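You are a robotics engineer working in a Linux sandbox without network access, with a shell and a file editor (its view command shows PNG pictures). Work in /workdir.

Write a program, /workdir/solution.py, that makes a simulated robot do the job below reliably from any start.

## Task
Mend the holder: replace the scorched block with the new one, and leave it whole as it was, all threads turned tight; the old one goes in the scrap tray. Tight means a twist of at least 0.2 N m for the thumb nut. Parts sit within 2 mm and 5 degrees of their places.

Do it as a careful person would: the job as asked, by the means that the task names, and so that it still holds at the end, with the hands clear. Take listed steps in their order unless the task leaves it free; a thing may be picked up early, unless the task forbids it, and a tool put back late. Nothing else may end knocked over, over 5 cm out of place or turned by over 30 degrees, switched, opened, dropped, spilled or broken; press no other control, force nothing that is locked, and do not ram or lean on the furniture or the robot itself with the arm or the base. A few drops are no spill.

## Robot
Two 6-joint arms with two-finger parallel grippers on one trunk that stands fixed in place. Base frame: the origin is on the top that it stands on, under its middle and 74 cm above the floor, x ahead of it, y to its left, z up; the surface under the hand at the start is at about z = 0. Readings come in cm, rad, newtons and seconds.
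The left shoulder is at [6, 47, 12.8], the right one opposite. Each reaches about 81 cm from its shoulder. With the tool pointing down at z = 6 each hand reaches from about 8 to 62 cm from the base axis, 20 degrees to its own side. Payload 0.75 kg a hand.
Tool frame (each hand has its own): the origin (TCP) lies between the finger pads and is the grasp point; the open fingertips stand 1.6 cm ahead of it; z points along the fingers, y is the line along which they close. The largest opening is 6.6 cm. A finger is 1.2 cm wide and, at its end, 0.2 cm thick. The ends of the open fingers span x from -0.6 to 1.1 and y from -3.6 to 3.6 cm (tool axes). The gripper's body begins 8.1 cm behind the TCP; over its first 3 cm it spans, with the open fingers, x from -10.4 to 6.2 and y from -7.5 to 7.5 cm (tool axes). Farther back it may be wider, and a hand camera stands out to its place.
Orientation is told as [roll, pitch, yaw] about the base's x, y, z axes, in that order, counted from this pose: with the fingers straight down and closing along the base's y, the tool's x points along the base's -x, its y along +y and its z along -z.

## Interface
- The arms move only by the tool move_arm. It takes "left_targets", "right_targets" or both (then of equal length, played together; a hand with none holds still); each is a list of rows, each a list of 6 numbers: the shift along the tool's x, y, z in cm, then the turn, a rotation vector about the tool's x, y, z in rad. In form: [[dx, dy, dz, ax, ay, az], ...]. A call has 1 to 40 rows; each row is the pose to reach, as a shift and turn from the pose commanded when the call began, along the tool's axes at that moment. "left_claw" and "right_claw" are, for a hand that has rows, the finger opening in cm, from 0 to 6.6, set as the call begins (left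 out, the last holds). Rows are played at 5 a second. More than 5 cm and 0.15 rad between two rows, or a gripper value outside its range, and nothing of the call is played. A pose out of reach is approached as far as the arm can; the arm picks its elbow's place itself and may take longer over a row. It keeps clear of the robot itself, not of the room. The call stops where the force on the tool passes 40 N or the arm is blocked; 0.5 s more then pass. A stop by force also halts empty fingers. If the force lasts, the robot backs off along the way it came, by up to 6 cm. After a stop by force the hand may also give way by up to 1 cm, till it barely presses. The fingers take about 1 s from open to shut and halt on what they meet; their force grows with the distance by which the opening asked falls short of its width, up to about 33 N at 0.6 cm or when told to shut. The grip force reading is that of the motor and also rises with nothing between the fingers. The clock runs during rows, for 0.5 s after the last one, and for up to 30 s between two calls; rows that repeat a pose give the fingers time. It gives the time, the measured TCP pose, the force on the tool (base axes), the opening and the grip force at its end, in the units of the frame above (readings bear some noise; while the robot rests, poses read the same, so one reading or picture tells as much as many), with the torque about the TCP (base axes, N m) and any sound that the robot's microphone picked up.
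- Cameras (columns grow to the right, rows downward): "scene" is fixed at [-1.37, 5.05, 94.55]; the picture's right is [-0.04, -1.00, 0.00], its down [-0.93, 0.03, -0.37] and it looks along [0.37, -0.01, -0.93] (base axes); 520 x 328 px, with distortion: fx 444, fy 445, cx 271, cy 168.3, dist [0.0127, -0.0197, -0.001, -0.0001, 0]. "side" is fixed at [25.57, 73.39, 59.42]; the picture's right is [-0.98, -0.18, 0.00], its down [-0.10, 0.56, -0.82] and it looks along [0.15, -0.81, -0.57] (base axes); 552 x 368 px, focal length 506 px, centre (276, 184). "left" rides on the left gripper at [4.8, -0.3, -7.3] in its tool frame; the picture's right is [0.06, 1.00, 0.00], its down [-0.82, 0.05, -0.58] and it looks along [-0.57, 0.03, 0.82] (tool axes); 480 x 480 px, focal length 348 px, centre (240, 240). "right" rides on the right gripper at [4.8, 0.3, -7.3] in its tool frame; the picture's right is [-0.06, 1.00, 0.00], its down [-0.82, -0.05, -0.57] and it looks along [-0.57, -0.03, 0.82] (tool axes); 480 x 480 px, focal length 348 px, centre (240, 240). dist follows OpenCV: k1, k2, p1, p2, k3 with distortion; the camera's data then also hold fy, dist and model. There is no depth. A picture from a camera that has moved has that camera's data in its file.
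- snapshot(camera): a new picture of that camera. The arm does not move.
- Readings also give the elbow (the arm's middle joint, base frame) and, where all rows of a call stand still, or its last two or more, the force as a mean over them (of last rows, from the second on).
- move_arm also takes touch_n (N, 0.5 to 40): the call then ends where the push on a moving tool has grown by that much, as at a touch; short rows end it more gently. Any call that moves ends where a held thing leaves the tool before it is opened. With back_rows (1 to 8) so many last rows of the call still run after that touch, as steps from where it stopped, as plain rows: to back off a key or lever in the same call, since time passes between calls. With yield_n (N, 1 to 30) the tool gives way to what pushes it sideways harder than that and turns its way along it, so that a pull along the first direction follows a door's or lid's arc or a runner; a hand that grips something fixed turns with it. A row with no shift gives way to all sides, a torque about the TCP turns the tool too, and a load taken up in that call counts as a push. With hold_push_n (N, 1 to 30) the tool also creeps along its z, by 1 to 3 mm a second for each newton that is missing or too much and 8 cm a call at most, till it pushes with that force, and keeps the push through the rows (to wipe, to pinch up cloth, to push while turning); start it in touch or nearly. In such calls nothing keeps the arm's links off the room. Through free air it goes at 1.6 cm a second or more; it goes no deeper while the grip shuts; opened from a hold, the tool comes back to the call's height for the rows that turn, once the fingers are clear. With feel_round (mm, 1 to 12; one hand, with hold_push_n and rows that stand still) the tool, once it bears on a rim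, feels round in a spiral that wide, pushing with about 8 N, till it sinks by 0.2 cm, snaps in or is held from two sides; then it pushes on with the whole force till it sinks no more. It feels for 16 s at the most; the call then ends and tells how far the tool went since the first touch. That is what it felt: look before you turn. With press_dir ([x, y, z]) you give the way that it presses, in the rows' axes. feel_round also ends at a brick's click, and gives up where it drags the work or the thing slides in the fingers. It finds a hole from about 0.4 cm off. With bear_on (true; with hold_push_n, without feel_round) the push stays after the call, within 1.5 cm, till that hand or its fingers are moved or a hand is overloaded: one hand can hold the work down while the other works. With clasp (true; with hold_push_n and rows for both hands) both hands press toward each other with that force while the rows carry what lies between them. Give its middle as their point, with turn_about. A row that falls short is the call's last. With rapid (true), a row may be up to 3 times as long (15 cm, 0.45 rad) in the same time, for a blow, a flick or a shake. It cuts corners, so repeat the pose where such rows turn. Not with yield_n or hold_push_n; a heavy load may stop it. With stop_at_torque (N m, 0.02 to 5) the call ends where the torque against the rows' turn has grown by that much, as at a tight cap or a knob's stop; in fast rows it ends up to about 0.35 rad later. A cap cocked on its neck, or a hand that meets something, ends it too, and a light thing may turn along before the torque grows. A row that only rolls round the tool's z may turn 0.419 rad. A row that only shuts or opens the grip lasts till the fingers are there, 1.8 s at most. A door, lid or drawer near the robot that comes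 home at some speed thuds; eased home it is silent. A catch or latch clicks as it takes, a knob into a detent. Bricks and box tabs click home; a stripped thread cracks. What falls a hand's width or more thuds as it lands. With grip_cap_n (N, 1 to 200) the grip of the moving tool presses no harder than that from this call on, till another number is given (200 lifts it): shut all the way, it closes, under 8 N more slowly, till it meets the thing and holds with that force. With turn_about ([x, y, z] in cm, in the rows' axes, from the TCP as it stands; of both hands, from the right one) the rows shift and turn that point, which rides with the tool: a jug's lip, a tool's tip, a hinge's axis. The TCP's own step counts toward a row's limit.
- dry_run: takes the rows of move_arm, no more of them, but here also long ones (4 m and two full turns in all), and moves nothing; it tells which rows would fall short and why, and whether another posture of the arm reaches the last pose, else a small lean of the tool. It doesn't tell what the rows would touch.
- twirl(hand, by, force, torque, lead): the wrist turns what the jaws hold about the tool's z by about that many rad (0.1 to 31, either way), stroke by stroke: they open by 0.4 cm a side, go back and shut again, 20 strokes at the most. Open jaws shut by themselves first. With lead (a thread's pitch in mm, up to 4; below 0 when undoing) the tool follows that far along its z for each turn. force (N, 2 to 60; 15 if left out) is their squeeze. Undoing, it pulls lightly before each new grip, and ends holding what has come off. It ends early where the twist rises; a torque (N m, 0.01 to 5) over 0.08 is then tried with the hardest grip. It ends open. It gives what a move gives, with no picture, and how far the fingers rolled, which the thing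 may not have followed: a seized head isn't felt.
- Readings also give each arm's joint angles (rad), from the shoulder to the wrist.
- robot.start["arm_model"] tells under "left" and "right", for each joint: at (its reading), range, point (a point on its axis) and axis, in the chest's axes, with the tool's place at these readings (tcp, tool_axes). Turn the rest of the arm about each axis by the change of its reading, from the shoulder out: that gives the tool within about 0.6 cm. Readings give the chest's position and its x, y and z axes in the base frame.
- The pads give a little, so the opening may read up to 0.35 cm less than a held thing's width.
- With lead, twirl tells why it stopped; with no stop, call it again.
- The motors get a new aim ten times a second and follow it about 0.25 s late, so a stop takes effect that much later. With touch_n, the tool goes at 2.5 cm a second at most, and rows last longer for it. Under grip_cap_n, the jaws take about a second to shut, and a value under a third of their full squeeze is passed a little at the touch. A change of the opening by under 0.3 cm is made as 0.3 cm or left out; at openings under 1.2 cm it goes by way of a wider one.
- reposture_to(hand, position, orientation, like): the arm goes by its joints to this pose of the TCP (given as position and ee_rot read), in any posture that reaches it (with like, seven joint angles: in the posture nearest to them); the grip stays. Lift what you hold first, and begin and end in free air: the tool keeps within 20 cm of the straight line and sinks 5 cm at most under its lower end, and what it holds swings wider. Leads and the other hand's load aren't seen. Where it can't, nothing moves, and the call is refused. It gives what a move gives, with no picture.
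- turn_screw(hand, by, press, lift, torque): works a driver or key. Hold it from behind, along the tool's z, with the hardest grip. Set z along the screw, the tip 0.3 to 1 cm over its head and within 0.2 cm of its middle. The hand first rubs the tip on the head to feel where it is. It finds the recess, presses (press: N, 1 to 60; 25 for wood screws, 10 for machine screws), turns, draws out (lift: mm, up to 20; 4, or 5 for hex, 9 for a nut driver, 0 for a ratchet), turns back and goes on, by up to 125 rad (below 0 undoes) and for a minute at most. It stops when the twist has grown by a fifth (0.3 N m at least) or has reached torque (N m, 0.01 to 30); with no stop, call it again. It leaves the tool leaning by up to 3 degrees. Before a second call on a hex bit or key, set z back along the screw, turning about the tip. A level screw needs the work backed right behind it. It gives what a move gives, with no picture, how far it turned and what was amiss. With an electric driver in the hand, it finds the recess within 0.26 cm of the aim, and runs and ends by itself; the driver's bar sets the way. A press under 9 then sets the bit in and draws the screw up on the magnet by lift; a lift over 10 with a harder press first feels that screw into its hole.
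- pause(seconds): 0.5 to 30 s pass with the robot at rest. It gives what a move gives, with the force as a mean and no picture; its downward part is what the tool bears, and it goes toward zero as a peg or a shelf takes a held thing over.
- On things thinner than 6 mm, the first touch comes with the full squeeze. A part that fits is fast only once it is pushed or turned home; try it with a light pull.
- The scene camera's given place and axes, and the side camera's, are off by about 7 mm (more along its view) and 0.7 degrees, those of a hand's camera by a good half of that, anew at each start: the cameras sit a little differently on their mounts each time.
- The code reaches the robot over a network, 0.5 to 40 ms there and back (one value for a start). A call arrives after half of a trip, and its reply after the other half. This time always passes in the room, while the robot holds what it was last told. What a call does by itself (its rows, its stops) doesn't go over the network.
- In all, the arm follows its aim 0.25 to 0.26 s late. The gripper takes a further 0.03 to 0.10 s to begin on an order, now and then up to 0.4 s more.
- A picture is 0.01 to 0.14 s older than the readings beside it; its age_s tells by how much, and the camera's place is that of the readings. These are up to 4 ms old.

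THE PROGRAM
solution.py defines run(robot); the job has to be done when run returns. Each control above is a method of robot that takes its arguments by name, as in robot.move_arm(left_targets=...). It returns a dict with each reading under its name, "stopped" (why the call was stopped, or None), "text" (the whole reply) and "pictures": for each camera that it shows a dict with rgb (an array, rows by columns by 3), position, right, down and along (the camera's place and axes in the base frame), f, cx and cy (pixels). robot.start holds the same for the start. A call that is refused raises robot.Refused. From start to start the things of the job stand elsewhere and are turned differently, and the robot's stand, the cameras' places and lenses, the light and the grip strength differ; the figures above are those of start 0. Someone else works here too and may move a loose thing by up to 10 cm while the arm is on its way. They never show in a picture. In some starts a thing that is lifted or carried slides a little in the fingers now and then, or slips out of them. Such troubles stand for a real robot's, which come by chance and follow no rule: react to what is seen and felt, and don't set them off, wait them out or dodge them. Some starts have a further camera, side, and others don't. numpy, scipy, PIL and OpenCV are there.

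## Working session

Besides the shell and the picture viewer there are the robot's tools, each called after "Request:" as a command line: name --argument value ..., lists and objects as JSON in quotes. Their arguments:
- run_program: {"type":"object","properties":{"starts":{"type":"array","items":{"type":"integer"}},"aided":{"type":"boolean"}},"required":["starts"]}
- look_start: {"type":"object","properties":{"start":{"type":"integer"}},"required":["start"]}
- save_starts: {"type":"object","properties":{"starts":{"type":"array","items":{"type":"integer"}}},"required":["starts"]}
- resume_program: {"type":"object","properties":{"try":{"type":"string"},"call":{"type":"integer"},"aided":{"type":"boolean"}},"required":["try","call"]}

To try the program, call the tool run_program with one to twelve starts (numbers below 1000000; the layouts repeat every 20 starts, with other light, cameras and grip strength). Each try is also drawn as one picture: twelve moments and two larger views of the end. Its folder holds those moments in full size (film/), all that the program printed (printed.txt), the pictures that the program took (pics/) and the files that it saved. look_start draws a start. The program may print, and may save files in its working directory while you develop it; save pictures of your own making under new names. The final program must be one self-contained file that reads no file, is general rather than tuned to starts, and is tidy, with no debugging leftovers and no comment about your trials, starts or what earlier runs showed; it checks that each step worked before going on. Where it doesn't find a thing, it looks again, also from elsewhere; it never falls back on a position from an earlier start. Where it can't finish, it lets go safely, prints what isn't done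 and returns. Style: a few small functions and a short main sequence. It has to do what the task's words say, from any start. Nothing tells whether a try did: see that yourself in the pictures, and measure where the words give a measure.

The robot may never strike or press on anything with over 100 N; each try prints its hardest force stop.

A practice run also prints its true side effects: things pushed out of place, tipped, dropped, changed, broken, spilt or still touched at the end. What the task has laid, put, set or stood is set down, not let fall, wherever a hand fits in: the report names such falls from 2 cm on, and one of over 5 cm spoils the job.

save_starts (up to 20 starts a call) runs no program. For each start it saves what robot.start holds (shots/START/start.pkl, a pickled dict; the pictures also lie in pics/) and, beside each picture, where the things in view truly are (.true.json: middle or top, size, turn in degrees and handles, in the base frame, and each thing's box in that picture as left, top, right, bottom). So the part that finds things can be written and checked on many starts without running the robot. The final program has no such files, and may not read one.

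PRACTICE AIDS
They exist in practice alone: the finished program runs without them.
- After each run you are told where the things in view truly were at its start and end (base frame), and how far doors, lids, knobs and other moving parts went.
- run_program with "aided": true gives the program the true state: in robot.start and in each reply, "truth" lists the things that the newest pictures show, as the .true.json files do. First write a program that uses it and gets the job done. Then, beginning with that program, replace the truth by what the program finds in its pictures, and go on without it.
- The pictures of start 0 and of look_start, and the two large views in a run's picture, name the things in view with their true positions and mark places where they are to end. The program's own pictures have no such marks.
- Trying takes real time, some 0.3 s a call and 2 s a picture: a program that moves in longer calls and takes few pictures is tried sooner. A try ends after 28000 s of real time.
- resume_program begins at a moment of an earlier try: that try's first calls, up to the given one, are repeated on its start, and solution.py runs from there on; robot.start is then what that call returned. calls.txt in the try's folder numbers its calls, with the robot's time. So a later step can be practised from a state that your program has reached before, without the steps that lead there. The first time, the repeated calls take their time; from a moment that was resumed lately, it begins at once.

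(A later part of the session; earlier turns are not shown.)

```bash
cd /workdir && ls && wc -l src/* && cat src/10_head.py src/20_shapes.py
```

```text
dev
mk.sh
pics
runs
shots
solution.py
src
src_v1
src_v2
src_v3
start0
view
   74 src/10_head.py
  102 src/20_shapes.py
  141 src/30_vision.py
  100 src/35_map.py
  236 src/40_arm.py
  345 src/50_bench.py
  395 src/60_steps.py
 1393 total
"""Mend the test holder: swap its scorched block for the new one.

Lengths are in cm and poses are 4 x 4 matrices in the base frame. Each arm first
calibrates itself on the holder, by fitting the holder's edges in its hand camera.
"""
import itertools

import cv2
import numpy as np
from scipy.optimize import least_squares
from scipy.spatial.transform import Rotation


class Trouble(Exception):
    """A step did not work out."""


# ---------------------------------------------------------------- poses

def pose(place=(0, 0, 0), turn=(0, 0, 0)):
    """The pose with this origin, turned by this rotation vector."""
    T = np.eye(4)
    T[:3, :3], T[:3, 3] = cv2.Rodrigues(np.array(turn, float))[0], place
    return T


def spin(angle):
    return pose(turn=(0, 0, angle))


def inv(T):
    return np.linalg.inv(T)


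def carried(T, points):
    return points @ T[:3, :3].T + T[:3, 3]


def twist(T):
    """A pose as six numbers: origin and rotation vector."""
    return np.r_[T[:3, 3], Rotation.from_matrix(T[:3, :3]).as_rotvec()]


def nudged(T, step):
    """T shifted, and turned about its own origin, along the outer axes."""
    out = pose(turn=step[3:]) @ T
    out[:3, 3] = T[:3, 3] + step[:3]
    return out


def gap(target, T):
    """The nudge that takes T to the target."""
    return np.r_[target[:3, 3] - T[:3, 3], twist(target @ inv(T))[3:]]


def pitch(angle):
    return pose(turn=(0, angle, 0))


def raised(T, dz):
    return pose((0, 0, dz)) @ T


def heading(T):
    return np.arctan2(T[1, 0], T[0, 0])


def norm(v):
    return np.linalg.norm(v, axis=-1)


DOWN = pitch(np.pi)


# ---------------------------------------------------------------- what the parts look like

def box(size_x, size_y, radius, foot, top, x=0.0, y=0.0):
    """An upright box with rounded corners; a full radius makes it a cylinder."""
    return np.array([size_x / 2 - radius, size_y / 2 - radius, radius, foot, top, x, y])


def rim(solid, z, step=0.16):
    """Points round a box at height z, and the outward normals there."""
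    half, radius, centre = solid[:2], solid[2], solid[5:]
    points, normals = [], []
    for k, out in enumerate(np.array([[1, 0], [0, 1], [-1, 0], [0, -1]])):
        along = np.array([-out[1], out[0]])
        for share in spread(2 * half[1 - k % 2], step):
            points.append((out + along * (2 * share - 1)) * half + out * radius)
            normals.append(out)
        for angle in spread(max(radius * np.pi / 2, step), step) * np.pi / 2:
            normals.append(out * np.cos(angle) + along * np.sin(angle))
            points.append((out + along) * half + normals[-1] * radius)
    return np.c_[points + centre, np.full(len(points), z)], np.c_[normals, np.zeros(len(points))]


def spread(length, step):
    count = int(round(length / step))
    return (np.arange(count) + 0.5) / max(count, 1)


class Shape:
    """A thing made of boxes. Marks are further edges on it, each the top rim of a box."""

    def __init__(self, solids, marks=(), feet=True):
        self.solids, self.marks, self.feet = list(solids), list(marks), feet
        rims = [rim(s, s[4]) for s in self.solids + self.marks]
        rims += [rim(s, s[3]) for s in self.solids if feet]
        self.points, normals = (np.vstack(part) for part in zip(*rims))
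        self.tangents = np.cross((0, 0, 1), normals)
        self.hull = np.vstack([rim(s, z, 0.4)[0] for s in self.solids for z in s[3:5]])
        self.size = self.hull.max(0) * (2, 2, 1)
        self.middle = np.array([0, 0, self.solids[-1][3:5].mean()])

    def holds(self, points):
        inside = np.zeros(points.shape[:-1], bool)
        for s in self.solids:
            out = np.abs(points[..., :2] - s[5:]) - s[:2]
            depth = norm(np.maximum(out, 0)) + np.minimum(out.max(-1), 0) - s[2]
            inside |= (depth < -0.005) & (points[..., 2] > s[3] + 0.005) & (points[..., 2] < s[4] - 0.005)
        return inside

    def hides(self, points, eye):
        rays = (eye - points) / norm(eye - points)[:, None]
        return self.holds(points[:, None] + rays[:, None] * np.arange(0.1, 7, 0.2)[:, None]).any(1)

    def edges(self, eye):
        """Points and directions of the edges seen from the eye, upright outlines included."""
        points, tangents = [self.points], [self.tangents]
        for s in self.solids:
            ring = rim(s, 0, 0.04)[0]
            rays = ring - eye
            bearing = np.angle((rays[:, 0] + 1j * rays[:, 1]) / complex(*(s[5:] - eye[:2])))
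            heights = s[3] + spread(s[4] - s[3], 0.16)[1:-1] * (s[4] - s[3])
            for corner in ring[[bearing.argmin(), bearing.argmax()]] if np.ptp(bearing) < 3 else ():
                points.append(corner + np.outer(heights, (0, 0, 1)))
                tangents.append(np.tile((0.0, 0.0, 1.0), (len(heights), 1)))
        points, tangents = np.vstack(points), np.vstack(tangents)
        seen = ~self.hides(points, eye)
        return points[seen], tangents[seen]


class Fingers:
    """The outline of both fingers in the tool frame, as the hand camera sees it."""
    CORNERS = np.array([[1.268, 1.103, -0.5], [0.828, 0.166, 1.658], [0.828, 0.016, 1.658],
                        [-0.16, 0.014, 1.658], [-1.506, 0.391, -2.0]])

    def __init__(self, width):
        self.chains = [(self.CORNERS + (0, width / 2, 0)) * (1, side, 1) for side in (1, -1)]

    def edges(self, eye):
        runs = [(a, b - a) for chain in self.chains for a, b in zip(chain, chain[1:])]
        points = [a + np.outer(spread(norm(d), 0.1), d) for a, d in runs]
        return np.vstack(points), np.vstack([np.tile(d / norm(d), (len(p), 1)) for (_, d), p in zip(runs, points)])


def rod(width, foot, top, y=0.0):
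    return box(width, width, width / 2, foot, top, y=y)


def shifted(boxes, T):
    return [b + (0, 0, 0, T[2, 3], T[2, 3], T[0, 3], T[1, 3]) for b in boxes]


# A thing's frame lies under its middle, with y along its length.
STUDS, STUD_TOP, PITCH = (-6.4, 6.4), 4.54, 0.125
BASE = Shape([box(7.15, 20.07, 0.57, 0, 0.49), box(6.32, 16.3, 0.36, 0.49, 2.4)] + [rod(0.78, 2.4, 4.44, y) for y in STUDS],
             [box(2.96, 3.97, 0, 0, 2.4)] + [rod(0.58, 0, STUD_TOP, y) for y in STUDS], feet=False)
NEST = Shape([box(4.4, 16, 0.62, 0, 1.4), box(4.4, 5.2, 0.34, 1.4, 3.6)],
             [box(2.3, 3.1, 0, 0, 3.6)] + [rod(0.86, 0, 1.4, y) for y in STUDS])
NUT = Shape([rod(1.6, 0, 0.5), rod(2.69, 0.5, 1.59)], [rod(0.89, 0, 1.6), rod(0.89, 0, -0.01)])
BLOCK = Shape([box(2.61, 3.61, 0.18, 0, 2.39)])
PINS = Shape([box(1.1, 1.9, 0.1, 2.4, 3.4)])
TRAY, TRAY_FLOOR = Shape([box(10, 14, 0.1, 0, 2.8)], feet=False), 0.4
```

```bash
cd /workdir && cat src/40_arm.py src/50_bench.py
```

```text
# ---------------------------------------------------------------- one arm

class Arm:
    """Moves one arm by its true tool pose, which differs from the reading by the calibrated errors."""
    JOINTS = [0, 1, 3, 4, 5, 6]
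    # Expected size of the errors: camera mount (shift, turn), joint zeros, shift of the whole arm.
    SIGMAS = np.r_[[0.5] * 3, np.radians([0.4, 0.4, 0.4, 3, 0.6, 0.7, 3, 3, 3]), 2.0, 2.0, 0.4]
    FRICTION = np.array([3.6, 9.7, 5.8, 0.3, 0.3, 3.6]) / 1000  # rad by which a joint trails its command
    STIFFNESS = np.array([200, 340, 205, 55, 55, 12])  # N m per rad
    SLACK = doubt(0.025, 0.025, 0.025, 0.12, 0.12, 0.12)

    def __init__(self, robot, side):
        self.robot, self.side, self.reply = robot, side, robot.start
        self.outward = 1 if side == "left" else -1
        model = robot.start["arm_model"][side]
        self.zero, self.limits, self.axes, self.pivots = (
            np.array(model[key])[self.JOINTS] for key in ("at", "range", "axis", "point"))
        self.pivots = self.pivots + robot.start["chest position"]
        self.zero_pose = pose(np.add(model["tcp"], robot.start["chest position"]))
        self.zero_pose[:3, :3] = Rotation.from_matrix(np.transpose(model["tool_axes"])).as_matrix()
        self.command = self.reading()
        self.given_mount = inv(self.reading()) @ camera_pose(robot.start["pictures"][side])
        self.friction, self.ways, self.part, self.grip = self.FRICTION, np.zeros(6), None, None
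        self.forget()

    def forget(self):
        self.errors, self.covariance, self.sightings = np.zeros(15), np.diag(self.SIGMAS ** 2), []

    def get(self, name):
        return np.array(self.reply[f"{self.side}_{name}"])

    def joints(self):
        return self.get("joint angles")[self.JOINTS]

    def reading(self):
        return pose(self.get("position"), Rotation.from_euler("xyz", self.get("ee_rot")).as_rotvec()) @ DOWN

    def forward(self, joints):
        """The tool pose at these joint angles, and its Jacobian."""
        T, axes, pivots = np.eye(4), [], []
        for axis, pivot, angle in zip(self.axes, self.pivots, joints - self.zero):
            axes.append(T[:3, :3] @ axis)
            pivots.append(carried(T, pivot))
            turn = pose(turn=axis * angle)
            turn[:3, 3] = pivot - turn[:3, :3] @ pivot
            T = T @ turn
        T = T @ self.zero_pose
        return T, np.c_[np.cross(axes, T[:3, 3] - pivots), axes].T

    def inverse(self, target):
        """Joint angles for a tool pose, or None if it lies too near the arm's limits."""
        joints = self.zero.copy()
        for _ in range(25):
            T, J = self.forward(joints)
            miss = gap(target, T)
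            if np.abs(miss).max() < 1e-3:
                joints[5] = (joints[5] + np.pi) % (2 * np.pi) - np.pi
                room = np.minimum(joints - self.limits[:, 0], self.limits[:, 1] - joints)
                return joints if (room > (0.1, 0.1, 0.3, 1.5, 0.1, 0.15)).all() and joints[4] > 0.25 else None
            step = np.linalg.lstsq(J, miss, rcond=1e-4)[0]
            joints += step * np.r_[[min(1, 0.5 / np.abs(step[:5]).max())] * 5, 1]
        return None

    def offset(self, joints, errors):
        """The nudge from the read tool pose to the true one."""
        T, J = self.forward(joints)
        sag = np.eye(6)[2] * (0.021 + 0.00093 * (J[2, 2] - J[2, 4]))
        return gap(self.forward(joints + errors[6:12] + sag)[0], T) + np.r_[errors[12:], 0, 0, 0]

    def tool(self):
        return nudged(self.reading(), self.offset(self.joints(), self.errors))

    def mount(self, errors=None):
        errors = self.errors if errors is None else errors
        return nudged(self.given_mount, errors[:6])

    # -- seeing

    def picture(self):
        return self.robot.snapshot(camera=self.side)["pictures"][self.side]

    def look(self, fingers=True):
        """A picture with the fingers masked, and the camera's true pose."""
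        view = View(self.picture())
        if fingers:
            view.cover_fingers(inv(self.mount()), self.get("width"))
        return view, self.tool() @ self.mount()

    def learn(self, view, shape, predict, least_match):
        """Fit a shape whose pose in the camera is predict(errors), and update the errors from it."""
        guess, steps = predict(self.errors), np.diag(self.SIGMAS) * 0.01
        J = np.transpose([twist(inv(guess) @ predict(self.errors + step)) / step.max() for step in steps])
        seen, information, match = view.find(shape, guess, 2 * (J @ self.covariance @ J.T + self.SLACK), 90)
        if match < least_match:
            return False
        information = inv(inv(information + np.eye(6) * 1e-3) + self.SLACK)
        self.sightings.append((predict, inv(seen), root(information)))

        def misses(scaled):
            return np.concatenate([scaled] + [weight @ twist(back @ expected(scaled * self.SIGMAS))
                                              for expected, back, weight in self.sightings])
        best = least_squares(misses, self.errors / self.SIGMAS, loss="soft_l1", f_scale=2, max_nfev=8)
        self.errors = best.x * self.SIGMAS
        self.covariance = inv(best.jac.T @ best.jac) * np.outer(self.SIGMAS, self.SIGMAS)
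        return True

    def learn_mount(self):
        view, _ = self.look(fingers=False)
        return self.learn(view, Fingers(self.get("width")), lambda errors: inv(self.mount(errors)), 0.85)

    def learn_from(self, shape, place):
        reading, joints = self.reading(), self.joints()
        return self.learn(self.look()[0], shape, lambda errors: inv(
            nudged(reading, self.offset(joints, errors)) @ self.mount(errors)) @ place, 0.65)

    # -- moving

    def play(self, rows, claw=None, **options):
        """Play rows of move_arm and keep track of the commanded pose; gives the reason of a stop."""
        rows = np.array(rows, float)
        if claw is not None:
            options[f"{self.side}_claw"] = float(claw)
        self.reply = self.robot.move_arm(**{f"{self.side}_targets": rows.tolist()}, **options)
        stopped, last = self.reply["stopped"], rows[-1]
        if not stopped:
            self.command = self.command @ pose(last[:3], last[3:])
        elif "row's line" in stopped and norm(last[:3]) > 0.05 and norm(last[3:]) < 0.05:
            share = (inv(self.command) @ self.reading())[:3, 3] @ last[:3] / (last[:3] @ last[:3])
            self.command = self.command @ pose(last[:3] * share, last[3:] * np.clip(share, 0, 1))
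        else:
            self.command = self.reading()
        lag = gap(self.command, self.reading())
        if norm(lag[:3]) > 4 or norm(lag[3:]) > 0.2:
            self.command, stopped = self.reading(), stopped or "the arm fell short"
        return stopped

    def send(self, command, pace=3.0, **options):
        """Move the commanded pose in a straight line, by pace cm a row."""
        way = twist(inv(self.command) @ command)
        count = int(np.clip(np.ceil(max(norm(way[:3]) / pace, norm(way[3:]) / 0.13)), 1, 40))
        return self.play(np.outer(np.arange(1, count + 1) / count, way), **options)

    def roll(self, angle, sink=0.0, pace=0.4, **options):
        """Turn about the tool's z; positive turns are clockwise seen from above."""
        count = int(np.clip(np.ceil(abs(angle) / pace), 1, 40))
        return self.play(np.outer(np.arange(1, count + 1) / count, (0, 0, sink, 0, 0, angle)), **options)

    def bear(self, target, force):
        """Press straight down with this force, over the target. Just lowering the command would push outward too."""
        J = self.forward(self.joints())[1]
        give = J @ (-J[2] * force / 100 / self.STIFFNESS)
        return self.send(nudged(self.reading(), give + gap(target, self.tool()) * (1, 1, 0, 1, 1, 1)), pace=0.4)

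    def stir(self, radius=0.55):
        """Swing the command round in circles and back to where it was, to shake a pressed part into its hole."""
        phases = np.arange(1, 25) * np.pi / 4
        swell = np.minimum(1, 1.5 * np.sin(phases / 6))
        rows = np.outer(np.cos(phases), (radius, 0, 0, 0, 0, 0)) + np.outer(np.sin(phases), (0, radius, 0, 0, 0, 0))
        rows[:, 5] = 0.025 * np.sin(1.6 * phases)
        return self.play(rows * swell[:, None])

    def jaws(self, width):
        return self.play([np.zeros(6)], min(width, 6.6), grip_cap_n=34)

    def wrist(self, joints=None):
        """How far the wrist is rolled, in the sense of roll()."""
        return (self.joints() if joints is None else joints)[5] * np.sign(self.axes[5] @ self.zero_pose[:3, 2])

    def uncorrected(self, target):
        """The reading at which the tool is at this true pose."""
        joints = self.inverse(target)
        return nudged(target, -self.offset(self.joints() if joints is None else joints, self.errors))

    def reaches(self, target, rise=5):
        """Whether the arm reaches this pose and the one so far above it, with hand and wrist clear of the robot's post."""
        if norm(carried(target, np.outer((0, -10, -20), (0, 0, 1)))[:, :2]).min() < 9:
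            return False
        return all(self.inverse(self.uncorrected(raised(target, dz))) is not None for dz in (0, rise))

    def go(self, target, **options):
        """Go straight to a true tool pose, ending up to 1 cm above it; a pose that is too far is drawn in."""
        before, inward = self.joints(), (self.pivots[1] - target[:3, 3]) * (1, 1, 0)
        nearer = (pose(inward / norm(inward) * pull) @ target for pull in range(5))
        target = next((T for T in nearer if self.reaches(T, 0)), target)
        stopped = self.send(raised(self.uncorrected(target), 0.3), **options)
        if not stopped:
            self.anchor(before)
        return stopped

    def bend_elbow(self):
        """A stretched arm no longer follows straight moves, so bring it back by its joints."""
        if self.joints()[2] < 0.15:
            joints = self.joints() + (0, -0.35, 0.6, 0, -0.25, 0)
            T = self.forward(joints)[0] @ DOWN
            self.reply = self.robot.reposture_to(
                hand=self.side, position=T[:3, 3].tolist(), like=np.insert(joints, 2, 0).tolist(),
                orientation=Rotation.from_matrix(T[:3, :3]).as_euler("xyz").tolist())
            self.command = self.reading()

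    def glide(self, target, pace=1.0, free=True, **options):
        """Move a short, straight way to a true pose, leading each joint by its friction."""
        here, miss, before = self.reading(), gap(target, self.tool()), self.joints()
        J = self.forward(before)[1]
        need = np.linalg.solve(J, miss)
        lead = J @ (self.friction * np.sign(need) * (np.abs(need) > 0.0008))
        count = int(np.clip(np.ceil(max(norm(miss[:3]) / pace, norm(miss[3:]) / 0.1)), 1, 38))
        shares = np.minimum(np.arange(1, count + 2) / count, 1)
        stopped = self.play([twist(inv(self.command) @ nudged(here, lead + miss * s)) for s in shares], **options)
        if free and not stopped:
            if norm(self.get("wrist_force") / (14, 14, 8)) > 1:
                return "the hand bears on something"
            self.anchor(before)
        return stopped

    def anchor(self, before):
        """After a move through free air, the command is ahead of the reading by friction alone. A joint that
        turned back tells how much that is."""
        J, moved = self.forward(self.joints())[1], self.joints() - before
        lag, ways = np.linalg.solve(J, gap(self.command, self.reading())), np.sign(moved) * (np.abs(moved) > 0.0025)
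        measured = np.clip((self.friction + lag * ways) / 2, 0.3 * self.FRICTION, 1.3 * self.FRICTION)
        self.friction = np.where((ways * self.ways < 0) & (np.abs(moved).max() < 0.04), measured, self.friction)
        self.command = nudged(self.reading(), J @ np.where(ways, self.friction * ways, np.clip(lag, -self.friction, self.friction)))
        self.ways = np.where(ways, ways, self.ways)

    def settle(self, target, within=(0.1, 0.1, 0.12), tries=8):
        """Glide until the tool is within so much of the target, along its own axes."""
        for _ in range(tries):
            miss = twist(inv(target) @ self.tool())
            if norm(np.r_[miss[:3] / within, miss[3:] / 0.015]) < 1.1:
                break
            stopped = self.glide(target, touch_n=12)
            if stopped:
                return stopped
        return None


# ---------------------------------------------------------------- the bench and what is on it

def hand_points(opening, thickness=1.0):
    """Points on the open fingers and on the underside of the gripper and its camera, in the tool frame."""
    fingers = [(x, side * (opening / 2 + y), 1.66 - up) for up in (0, 0.6, 1.2, 2, 3, 4.5, 6, 8) for side in (1, -1)
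               for x in np.linspace(-0.16 - 0.37 * up, 0.83 + 0.2 * up, 3) for y in (0, (0.17 + 0.43 * up) * thickness)]
    body = [(x, y, -8.1) for x in np.linspace(-10.4, 6.2, 9) for y in np.linspace(-7.5, 7.5, 9)]
    return np.array(fingers + body + [(7.5, y, -7) for y in (-2, 0, 2)])


def levelled(T, z=None):
    return pose((*T[:2, 3], T[2, 3] if z is None else z), (0, 0, heading(T)))


def upright(T):
    return T[2, 2] > 0.98


def spins(count):
    return [spin(2 * np.pi * k / count) for k in range(count)]


def apart(A, B):
    return norm((A - B)[:2, 3])


def aligned(T, turns, like):
    """Of the equivalent turns of T, the one that heads most nearly like that pose."""
    return max((T @ turn for turn in turns), key=lambda U: U[:3, 0] @ like[:3, 0])


class Part:
    """A loose thing, which looks the same at each of its turns about z.

    seat is its pose on the holder, depth how far it sinks into that, and rise how far above it a nut now is.
    """

    def __init__(self, name, shape, colour, turns, seat=(0, 0, 0), depth=0.0, grip_height=0.0, grip_turns=0, seated=True):
        self.name, self.shape, self.colour, self.turns = name, shape, colour, spins(turns)
        self.seat, self.depth, self.seated = pose(seat), depth, seated
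        self.place, self.last, self.level, self.rise, self.refuted = None, pose(), 0.0, 0.0, []
        self.grips = [pose((0, 0, grip_height)) @ turn @ DOWN for turn in spins(grip_turns)]

    def lose(self):
        self.last, self.place = self.place, None

    def refute(self):
        self.refuted.append(self.place)
        self.lose()

    def width(self, grip):
        """The part's size between the fingers of a tool at this pose in its frame."""
        return np.ptp(rim(self.shape.solids[-1], 0)[0] @ grip[:3, 1])

    def leaning_grips(self):
        """Grips from all round, for a part that is toppled or hard to get at."""
        grips = [pose(self.shape.middle) @ turn @ pitch(angle) @ pose((-0.3, 0, -short))
                 for turn in spins(4) for angle in np.radians(np.arange(7.5, 360, 15)) for short in (1.0, 1.6)]
        return [grip for grip in grips if not self.shape.holds(carried(grip, hand_points(self.width(grip) + 0.4))).any()]
< truncated lines 296-319 >
...[self.colour], self.shape, seen) > 0.25
        pins = 0.0
        if self.shape is BLOCK:
            mask = view.masks["brass" if self.colour == "white" else "black"]
            pins, seen = max(((1.5 * min(view.share(mask, PINS, U), 0.2) + 0.02 * (camera @ U)[2, 2], U)
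                              for U in (seen, seen @ pose(2 * BLOCK.middle) @ DOWN)), key=lambda way: way[0])
        return match + pins - 0.12 * leaning + 0.03 * (camera @ seen)[2, 2], match, camera @ seen


class Bench:
    """Both arms, and where everything is believed to be."""

    def __init__(self, robot):
        self.robot, self.arms = robot, [Arm(robot, "left"), Arm(robot, "right")]
        self.holder, self.plan, self.taboo = None, None, []
        self.nuts = [Part("thumb nut", NUT, "brass", 8, (0, y, 3.8), STUD_TOP - 3.8, 2.0, 8) for y in STUDS]
        self.nest = Part("nest", NEST, "blue", 1, (0, 0, 2.4), STUD_TOP - 2.4, 3.4, 2)
        self.old = Part("scorched block", BLOCK, "brown", 2, (0, 0, 1.4), 1.0, 3.0, 4)
        self.new = Part("new block", BLOCK, "white", 2, (0, 0, 1.4), 1.0, 3.0, 4, seated=False)
        self.tray = Part("scrap tray", TRAY, "red", 2, seated=False)
        self.parts = [*self.nuts, self.nest, self.old, self.new, self.tray]

    # -- what is where

    def holder_shape(self):
        """The holder with the parts that now show on it."""
        shown = [p for p in self.parts if p.seated and not (self.nest.seated and p.shape is BLOCK)]
        return Shape(BASE.solids + [b for p in shown for b in shifted(p.shape.solids, raised(p.seat, p.rise))],
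                     BASE.marks + [b for p in shown for b in shifted(p.shape.marks, raised(p.seat, p.rise))], feet=False)

    def heights(self, without=None):
        """A height map of everything, the camera's post included."""
        layers = [self.plan.furniture_heights(), 40 * (norm(GRID) < 2.5), 8 * (norm(GRID) < 4.5), relief(BASE.solids, self.holder)]
        for part in self.parts:
            if part is not without and part.place is not None:
                layers.append(relief(part.shape.solids + PINS.solids * (part.shape is BLOCK), part.place))
                if part is self.tray:
                    layers[-1][depth_in(layers[-1]) > 0.7] = TRAY_FLOOR
        return np.float32(np.max(layers, 0))

    def plans(self):
        """Maps of the table: the scene camera's and then, while more are asked for, the hand cameras'."""
        for arm in self.arms:
            self.rest(arm)
        picture = self.robot.snapshot(camera="scene")["pictures"]["scene"]
        self.plan = Plan(picture, camera_pose(picture), self.holder)
        yield self.plan
        for arm in self.arms:
            for x, y, yaw in (17, 40, 0), (16, 20, -0.4), (24, 6, 0), (32, 16, -1.5):
                arm.go(pose((x, y * arm.outward, 24), (0, 0, yaw * arm.outward)) @ DOWN)
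                yield Plan(arm.picture(), arm.tool() @ arm.mount(), self.holder)
            self.rest(arm)

    def find_holder(self):
        for plan in self.plans():
            holder = plan.find_holder()
            if holder is not None:
                return holder
        raise Trouble("the holder with its nest and nuts is not in sight")

    def survey(self, *wanted):
        """Update the loose things' places, and keep looking until the wanted ones are found."""
        loose = [part for part in self.parts if not part.seated]
        for plan in self.plans():
            found = {part: plan.candidates(part.colour, part.shape.size) for part in loose}
            for part in loose:
                if plan is self.plan and part.place is not None and all(apart(T, part.place) > 1.5 for T in found[part]):
                    part.lose()
            for part in loose:
                if part.place is None:
                    self.adopt(part, found[part])
            missing = [part.name for part in wanted if part.place is None]
            if not missing:
                return
        raise Trouble(f"the {missing[0]} is not in sight")

    def twins(self, part):
        """The places of the other parts that look like this one."""
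        return [p.place for p in self.parts if p is not part and p.colour == part.colour and p.place is not None]

    def adopt(self, part, candidates):
        """Take the likeliest candidate that no other part claims."""
        free = [T for T in candidates if all(apart(T, other) > 2 + 0.4 * other[2, 3] for other in self.twins(part))]
        free.sort(key=lambda T: sum(apart(T, other) < 2 for other in part.refuted)
                  + 3 * all(not arm.reaches(levelled(T, 4) @ DOWN) for arm in self.arms))
        if free:
            part.place = aligned(free[0], [pose(), spin(np.pi)], part.last)
            part.level = float(self.heights(part)[cells(part.place[:3, 3])]) if part is not self.tray else 0.0
            part.place = levelled(part.place, part.level)

    def sight(self, arm, part, anew):
        """Find a lying part near its believed place in the hand camera; anew, it may lie any way and on anything near."""
        (view, camera), heights = self.look(arm), self.heights(part)
        lies, levels = [part.place], {part.level}
        if anew:
            near = heights[norm(GRID - part.place[:2, 3]) < 3]
            lies, levels = part.lies(), levels | {level for level in np.unique(near) if (near == level).sum() > 25}
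        _, match, place = max((part.match(view, camera, T, level) for T in lies for level in levels), key=lambda fit: fit[0])
        if match < 0.5 or any(apart(place, other) < 1.5 for other in self.twins(part)):
            return False
        part.place = place if part.shape is NUT and not upright(place) else aligned(place, part.turns, part.place)
        foot = carried(place, part.shape.hull)[:, 2].min()
        part.level = min(np.unique(heights), key=lambda level: abs(level - foot))
        return True

    def sight_holder(self, arm):
        """The holder's pose as this arm's camera has it from here."""
        view, camera = self.look(arm)
        shape, guess = self.holder_shape(), inv(camera) @ self.holder
        seen, _, match = view.fit(shape, guess, doubt(0.1, 0.1, 0.1, 0.3, 0.3, 0.3))
        if match < 0.55:
            seen, _, match = view.find(shape, guess, doubt(0.3, 0.3, 0.3, 1, 1, 1), 20)
        if match < 0.45:
            raise Trouble("the holder does not look as it should")
        return camera @ seen

    def sits(self, arm, part):
        """Whether the hand camera shows the part on its seat."""
        seat = self.sight_holder(arm) @ part.seat
        view, camera = arm.look()
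        top = Shape(part.shape.solids, part.shape.marks, feet=False)
        seen, _, match = view.fit(top, inv(camera) @ seat, doubt(0.03, 0.03, 0.1, 0.5, 0.5, 1), reaches=(4, 3, 2, 2))
        return match > 0.5 and norm((camera @ seen - seat)[:3, 3]) < 0.25

    def look(self, arm):
        """A hand picture. A held part, which may have slid or tipped between the pads, is measured and masked."""
        view, camera = arm.look()
        if arm.part:
            shape, tool, held = arm.part.shape, inv(arm.mount()), inv(arm.grip)
            guesses = [tool @ nudged(held, np.r_[0, 0, dz, 0, tilt, 0]) for dz in (0, 0.4, 0.8) for tilt in (-0.2, 0, 0.2)]
            edges, fits = len(view.outline(shape, tool @ held)[0]), []
            for guess in [tool @ held] + [T for T, _ in view.search(shape, guesses, 40)[:4]]:
                seen, _, match = view.fit(shape, guess, doubt(0.25, 0.25, 0.25, 1.5, 1.5, 1.5))
                moved = gap(seen, tool @ held)
                fits.append((match * len(view.outline(shape, seen)[0]) / edges - 0.15 * norm(moved[:3]) - 0.7 * norm(moved[3:]), seen))
            worth, seen = max(fits, key=lambda fit: fit[0])
            if worth < 0.3:
                raise Trouble(f"the {arm.part.name} does not show in the fingers")
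            arm.grip = inv(arm.mount() @ seen)
            view.cover(view.silhouette(shape, seen))
            say('held', round(worth, 2), inv(arm.grip)[:3, 3], np.degrees(inv(arm.grip)[:2, 2]).round(1))
        return view, camera

    # -- getting about

    def rest(self, arm):
        """Lift the hand out of the way, in front of its own shoulder."""
        target = pose(arm.pivots[1] * (1, 1, 0) + (19, 0, 24)) @ DOWN
        if norm((arm.tool() - target)[:3, 3]) > 4:
            if self.holder is None:
                arm.go(raised(arm.tool(), max(0, 20 - arm.tool()[2, 3])))
                arm.go(target)
            else:
                self.travel(arm, target)

    def headroom(self, arm):
        """A function that tells how far the hand, with what it holds, must rise to clear everything at some poses."""
        heights, points = morph(self.heights(arm.part), cv2.MORPH_DILATE, 1.25), hand_points(arm.get("width"))
        heights = np.maximum(heights, morph(self.plan.furniture_heights(), cv2.MORPH_DILATE, 2.75))
        if arm.part:
            points = np.vstack([points, carried(inv(arm.grip), arm.part.shape.hull)])

        def lift(poses):
            swept = np.vstack([carried(T, points) for T in poses])
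            return max(0.0, (heights[cells(swept)] + 1.2 - swept[:, 2]).max())
        return lift

    def travel(self, arm, target, **options):
        """Go to a pose over whatever lies between. Way points keep the hand, and above all a held part, low."""
        for other in self.arms:
            if other is not arm and abs(target[1, 3]) < 40:
                self.rest(other)
        arm.bend_elbow()
        lift, start, joints = self.headroom(arm), arm.tool(), arm.inverse(target)
        wind = 0 if joints is None else arm.wrist(joints) - arm.wrist()
        rolls = [spin(angle) for angle in np.linspace(0, wind * (abs(wind) > 1), 16)]

        def rise(a, b):
            return lift([nudged(a, gap(b, a) * share) for share in np.linspace(0, 1, 30)])

        def leg(end):
            up = rise(arm.tool(), end)
            for T in [raised(arm.tool(), up), raised(end, up), end] if up > 0.3 else [end]:
                self.expect_free(arm, arm.go(T, **options))

        inward = (arm.pivots[1] + (19, 0, 0) - start[:3, 3]) * (1, 1, 0)
        vias = [pose(inward * share) @ start for share in np.linspace(0, 1, 9)]
        vias = [raised(T, lift([T @ roll for roll in rolls])) for T in vias]
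        costs = [3 * k + T[2, 3] + max(rise(start, T), rise(T @ rolls[-1], target)) for k, T in enumerate(vias)]
        via = vias[np.argmin(costs)]
        if norm((via - start)[:3, 3]) > 0.3 and (abs(wind) > 1 or np.argmin(costs)):
            leg(via)
        if abs(wind) > 1:
            self.expect_free(arm, arm.roll(wind))
        if arm.part:
            low, high = sorted([arm.tool(), target], key=lambda T: T[2, 3])
            level = [nudged(raised(low, 0.5), gap(high, low) * (1, 1, 0, 1, 1, 1) * share) for share in np.linspace(0, 0.8, 17)]
            clear = list(itertools.takewhile(lambda T: lift([T]) < 0.3, level))[:-2]
            if clear and apart(clear[-1], low) > 5:
                leg(clear[-1])
        leg(target)

    def expect_free(self, arm, stopped):
        """Check after a move that nothing was in the way and that a held part is still held."""
        part = arm.part
        if part and (arm.get("width") < part.width(arm.grip) - 0.7 or "left the tool" in (stopped or "")):
            part.last, part.place, arm.part = arm.tool() @ inv(arm.grip), None, None
            raise Trouble(f"the {part.name} slipped out of the fingers")
        if stopped:
            raise Trouble("the hand met something on its way")

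    def choose(self, part, goals, leaning):
        """The arm, grip and goal with most room for the hand; None if no arm reaches the part and a goal."""
        heights, place = self.heights(part), part.place if part.seated else part.resting(part.place, part.level)
        grown = [morph(heights, cv2.MORPH_DILATE, margin) + 0.1 for margin in (0, 0.25, 0.5, 0.75, 1, 1.5, 2)]

        def worth(arm, T, grip):
            if (T @ grip)[2, 2] > -0.75:
                return -np.inf
            points, thin = (carried(T @ grip, hand_points(part.width(grip) + 1, thickness)) for thickness in (1, 0.3))
            room = sum((layer[cells(points)] < points[:, 2]).all() for layer in grown) or 0.2 * (grown[0][cells(thin)] < thin[:, 2]).all()
            return np.sqrt(room) if room and arm.reaches(T @ grip) else -np.inf

        options = []
        for arm, grip in itertools.product(self.arms, part.leaning_grips() if leaning else part.grips):
            first = worth(arm, place, grip)
            for goal in (list(goals) or [place]) if first > 0 else ():
                last = worth(arm, goal, grip)
                if last > 0:
                    rolls = [arm.wrist(arm.inverse(arm.uncorrected(T @ grip))) for T in (place, goal)]
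                    effort = 0.05 * (abs(rolls[0] - arm.wrist()) + abs(rolls[1] - rolls[0])) + 0.02 * norm(goal[:3, 3] - arm.pivots[1])
                    options.append((first + last - effort - 0.3 * (place @ grip)[2, 3], arm, grip, goal))
        return max(options, key=lambda o: o[0])[1:] if options else None

    def room(self, part):
        """For each place on the table, how far the nearest other thing is."""
        room = depth_in((self.heights(part) == 0) & self.plan.seen)
        for place in self.taboo:
            room = np.minimum(room, norm(GRID - place[:2, 3]) - 2)
        return room

    def free_spot(self, arm, users):
        """A clear place near by for the held part, within reach of this arm and of the users."""
        part, here = arm.part, arm.part.resting(arm.tool() @ inv(arm.grip), 0)
        spots = GRID[::4, ::4].reshape(-1, 2)
        clear = self.room(part)[cells(spots[:, None] + carried(here, part.shape.hull)[:, :2] - here[:2, 3])].min(1)
        cost = norm(spots - here[:2, 3]) - 6 * np.minimum(clear, 4.5) + 2 * np.maximum(0, 18 - norm(spots))
        for user in {arm, *users}:
            cost += 3 * np.maximum(0, norm(spots - user.pivots[1, :2]) - 53)
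        for k in np.argsort(np.where(clear > 1.5, cost, np.inf))[:60]:
            T = pose((*spots[k] - here[:2, 3], 0)) @ here
            if arm.reaches(T @ arm.grip) and all(any(u.reaches(T @ g) for g in part.grips) for u in users):
                return T
        raise Trouble(f"there is no free place for the {part.name}")

    def turning_spots(self, part):
        """Roomy places, with y toward a shoulder, so that the hand can lean to either side there."""
        room, spots = np.minimum(self.room(part), 16) - 0.5 * np.maximum(0, np.abs(GRID[..., 1]) - 28) - np.maximum(0, 18 - GRID[..., 0]), []
        for arm, distance in itertools.product(self.arms, (30, 37, 44)):
            away = GRID - arm.pivots[1, :2]
            best = np.unravel_index(np.argmax(room - np.abs(norm(away) - distance)), room.shape)
            spots.append(pose((*GRID[best], 0), (0, 0, np.arctan2(*away[best][::-1]) + np.pi / 2)))
        return spots
```

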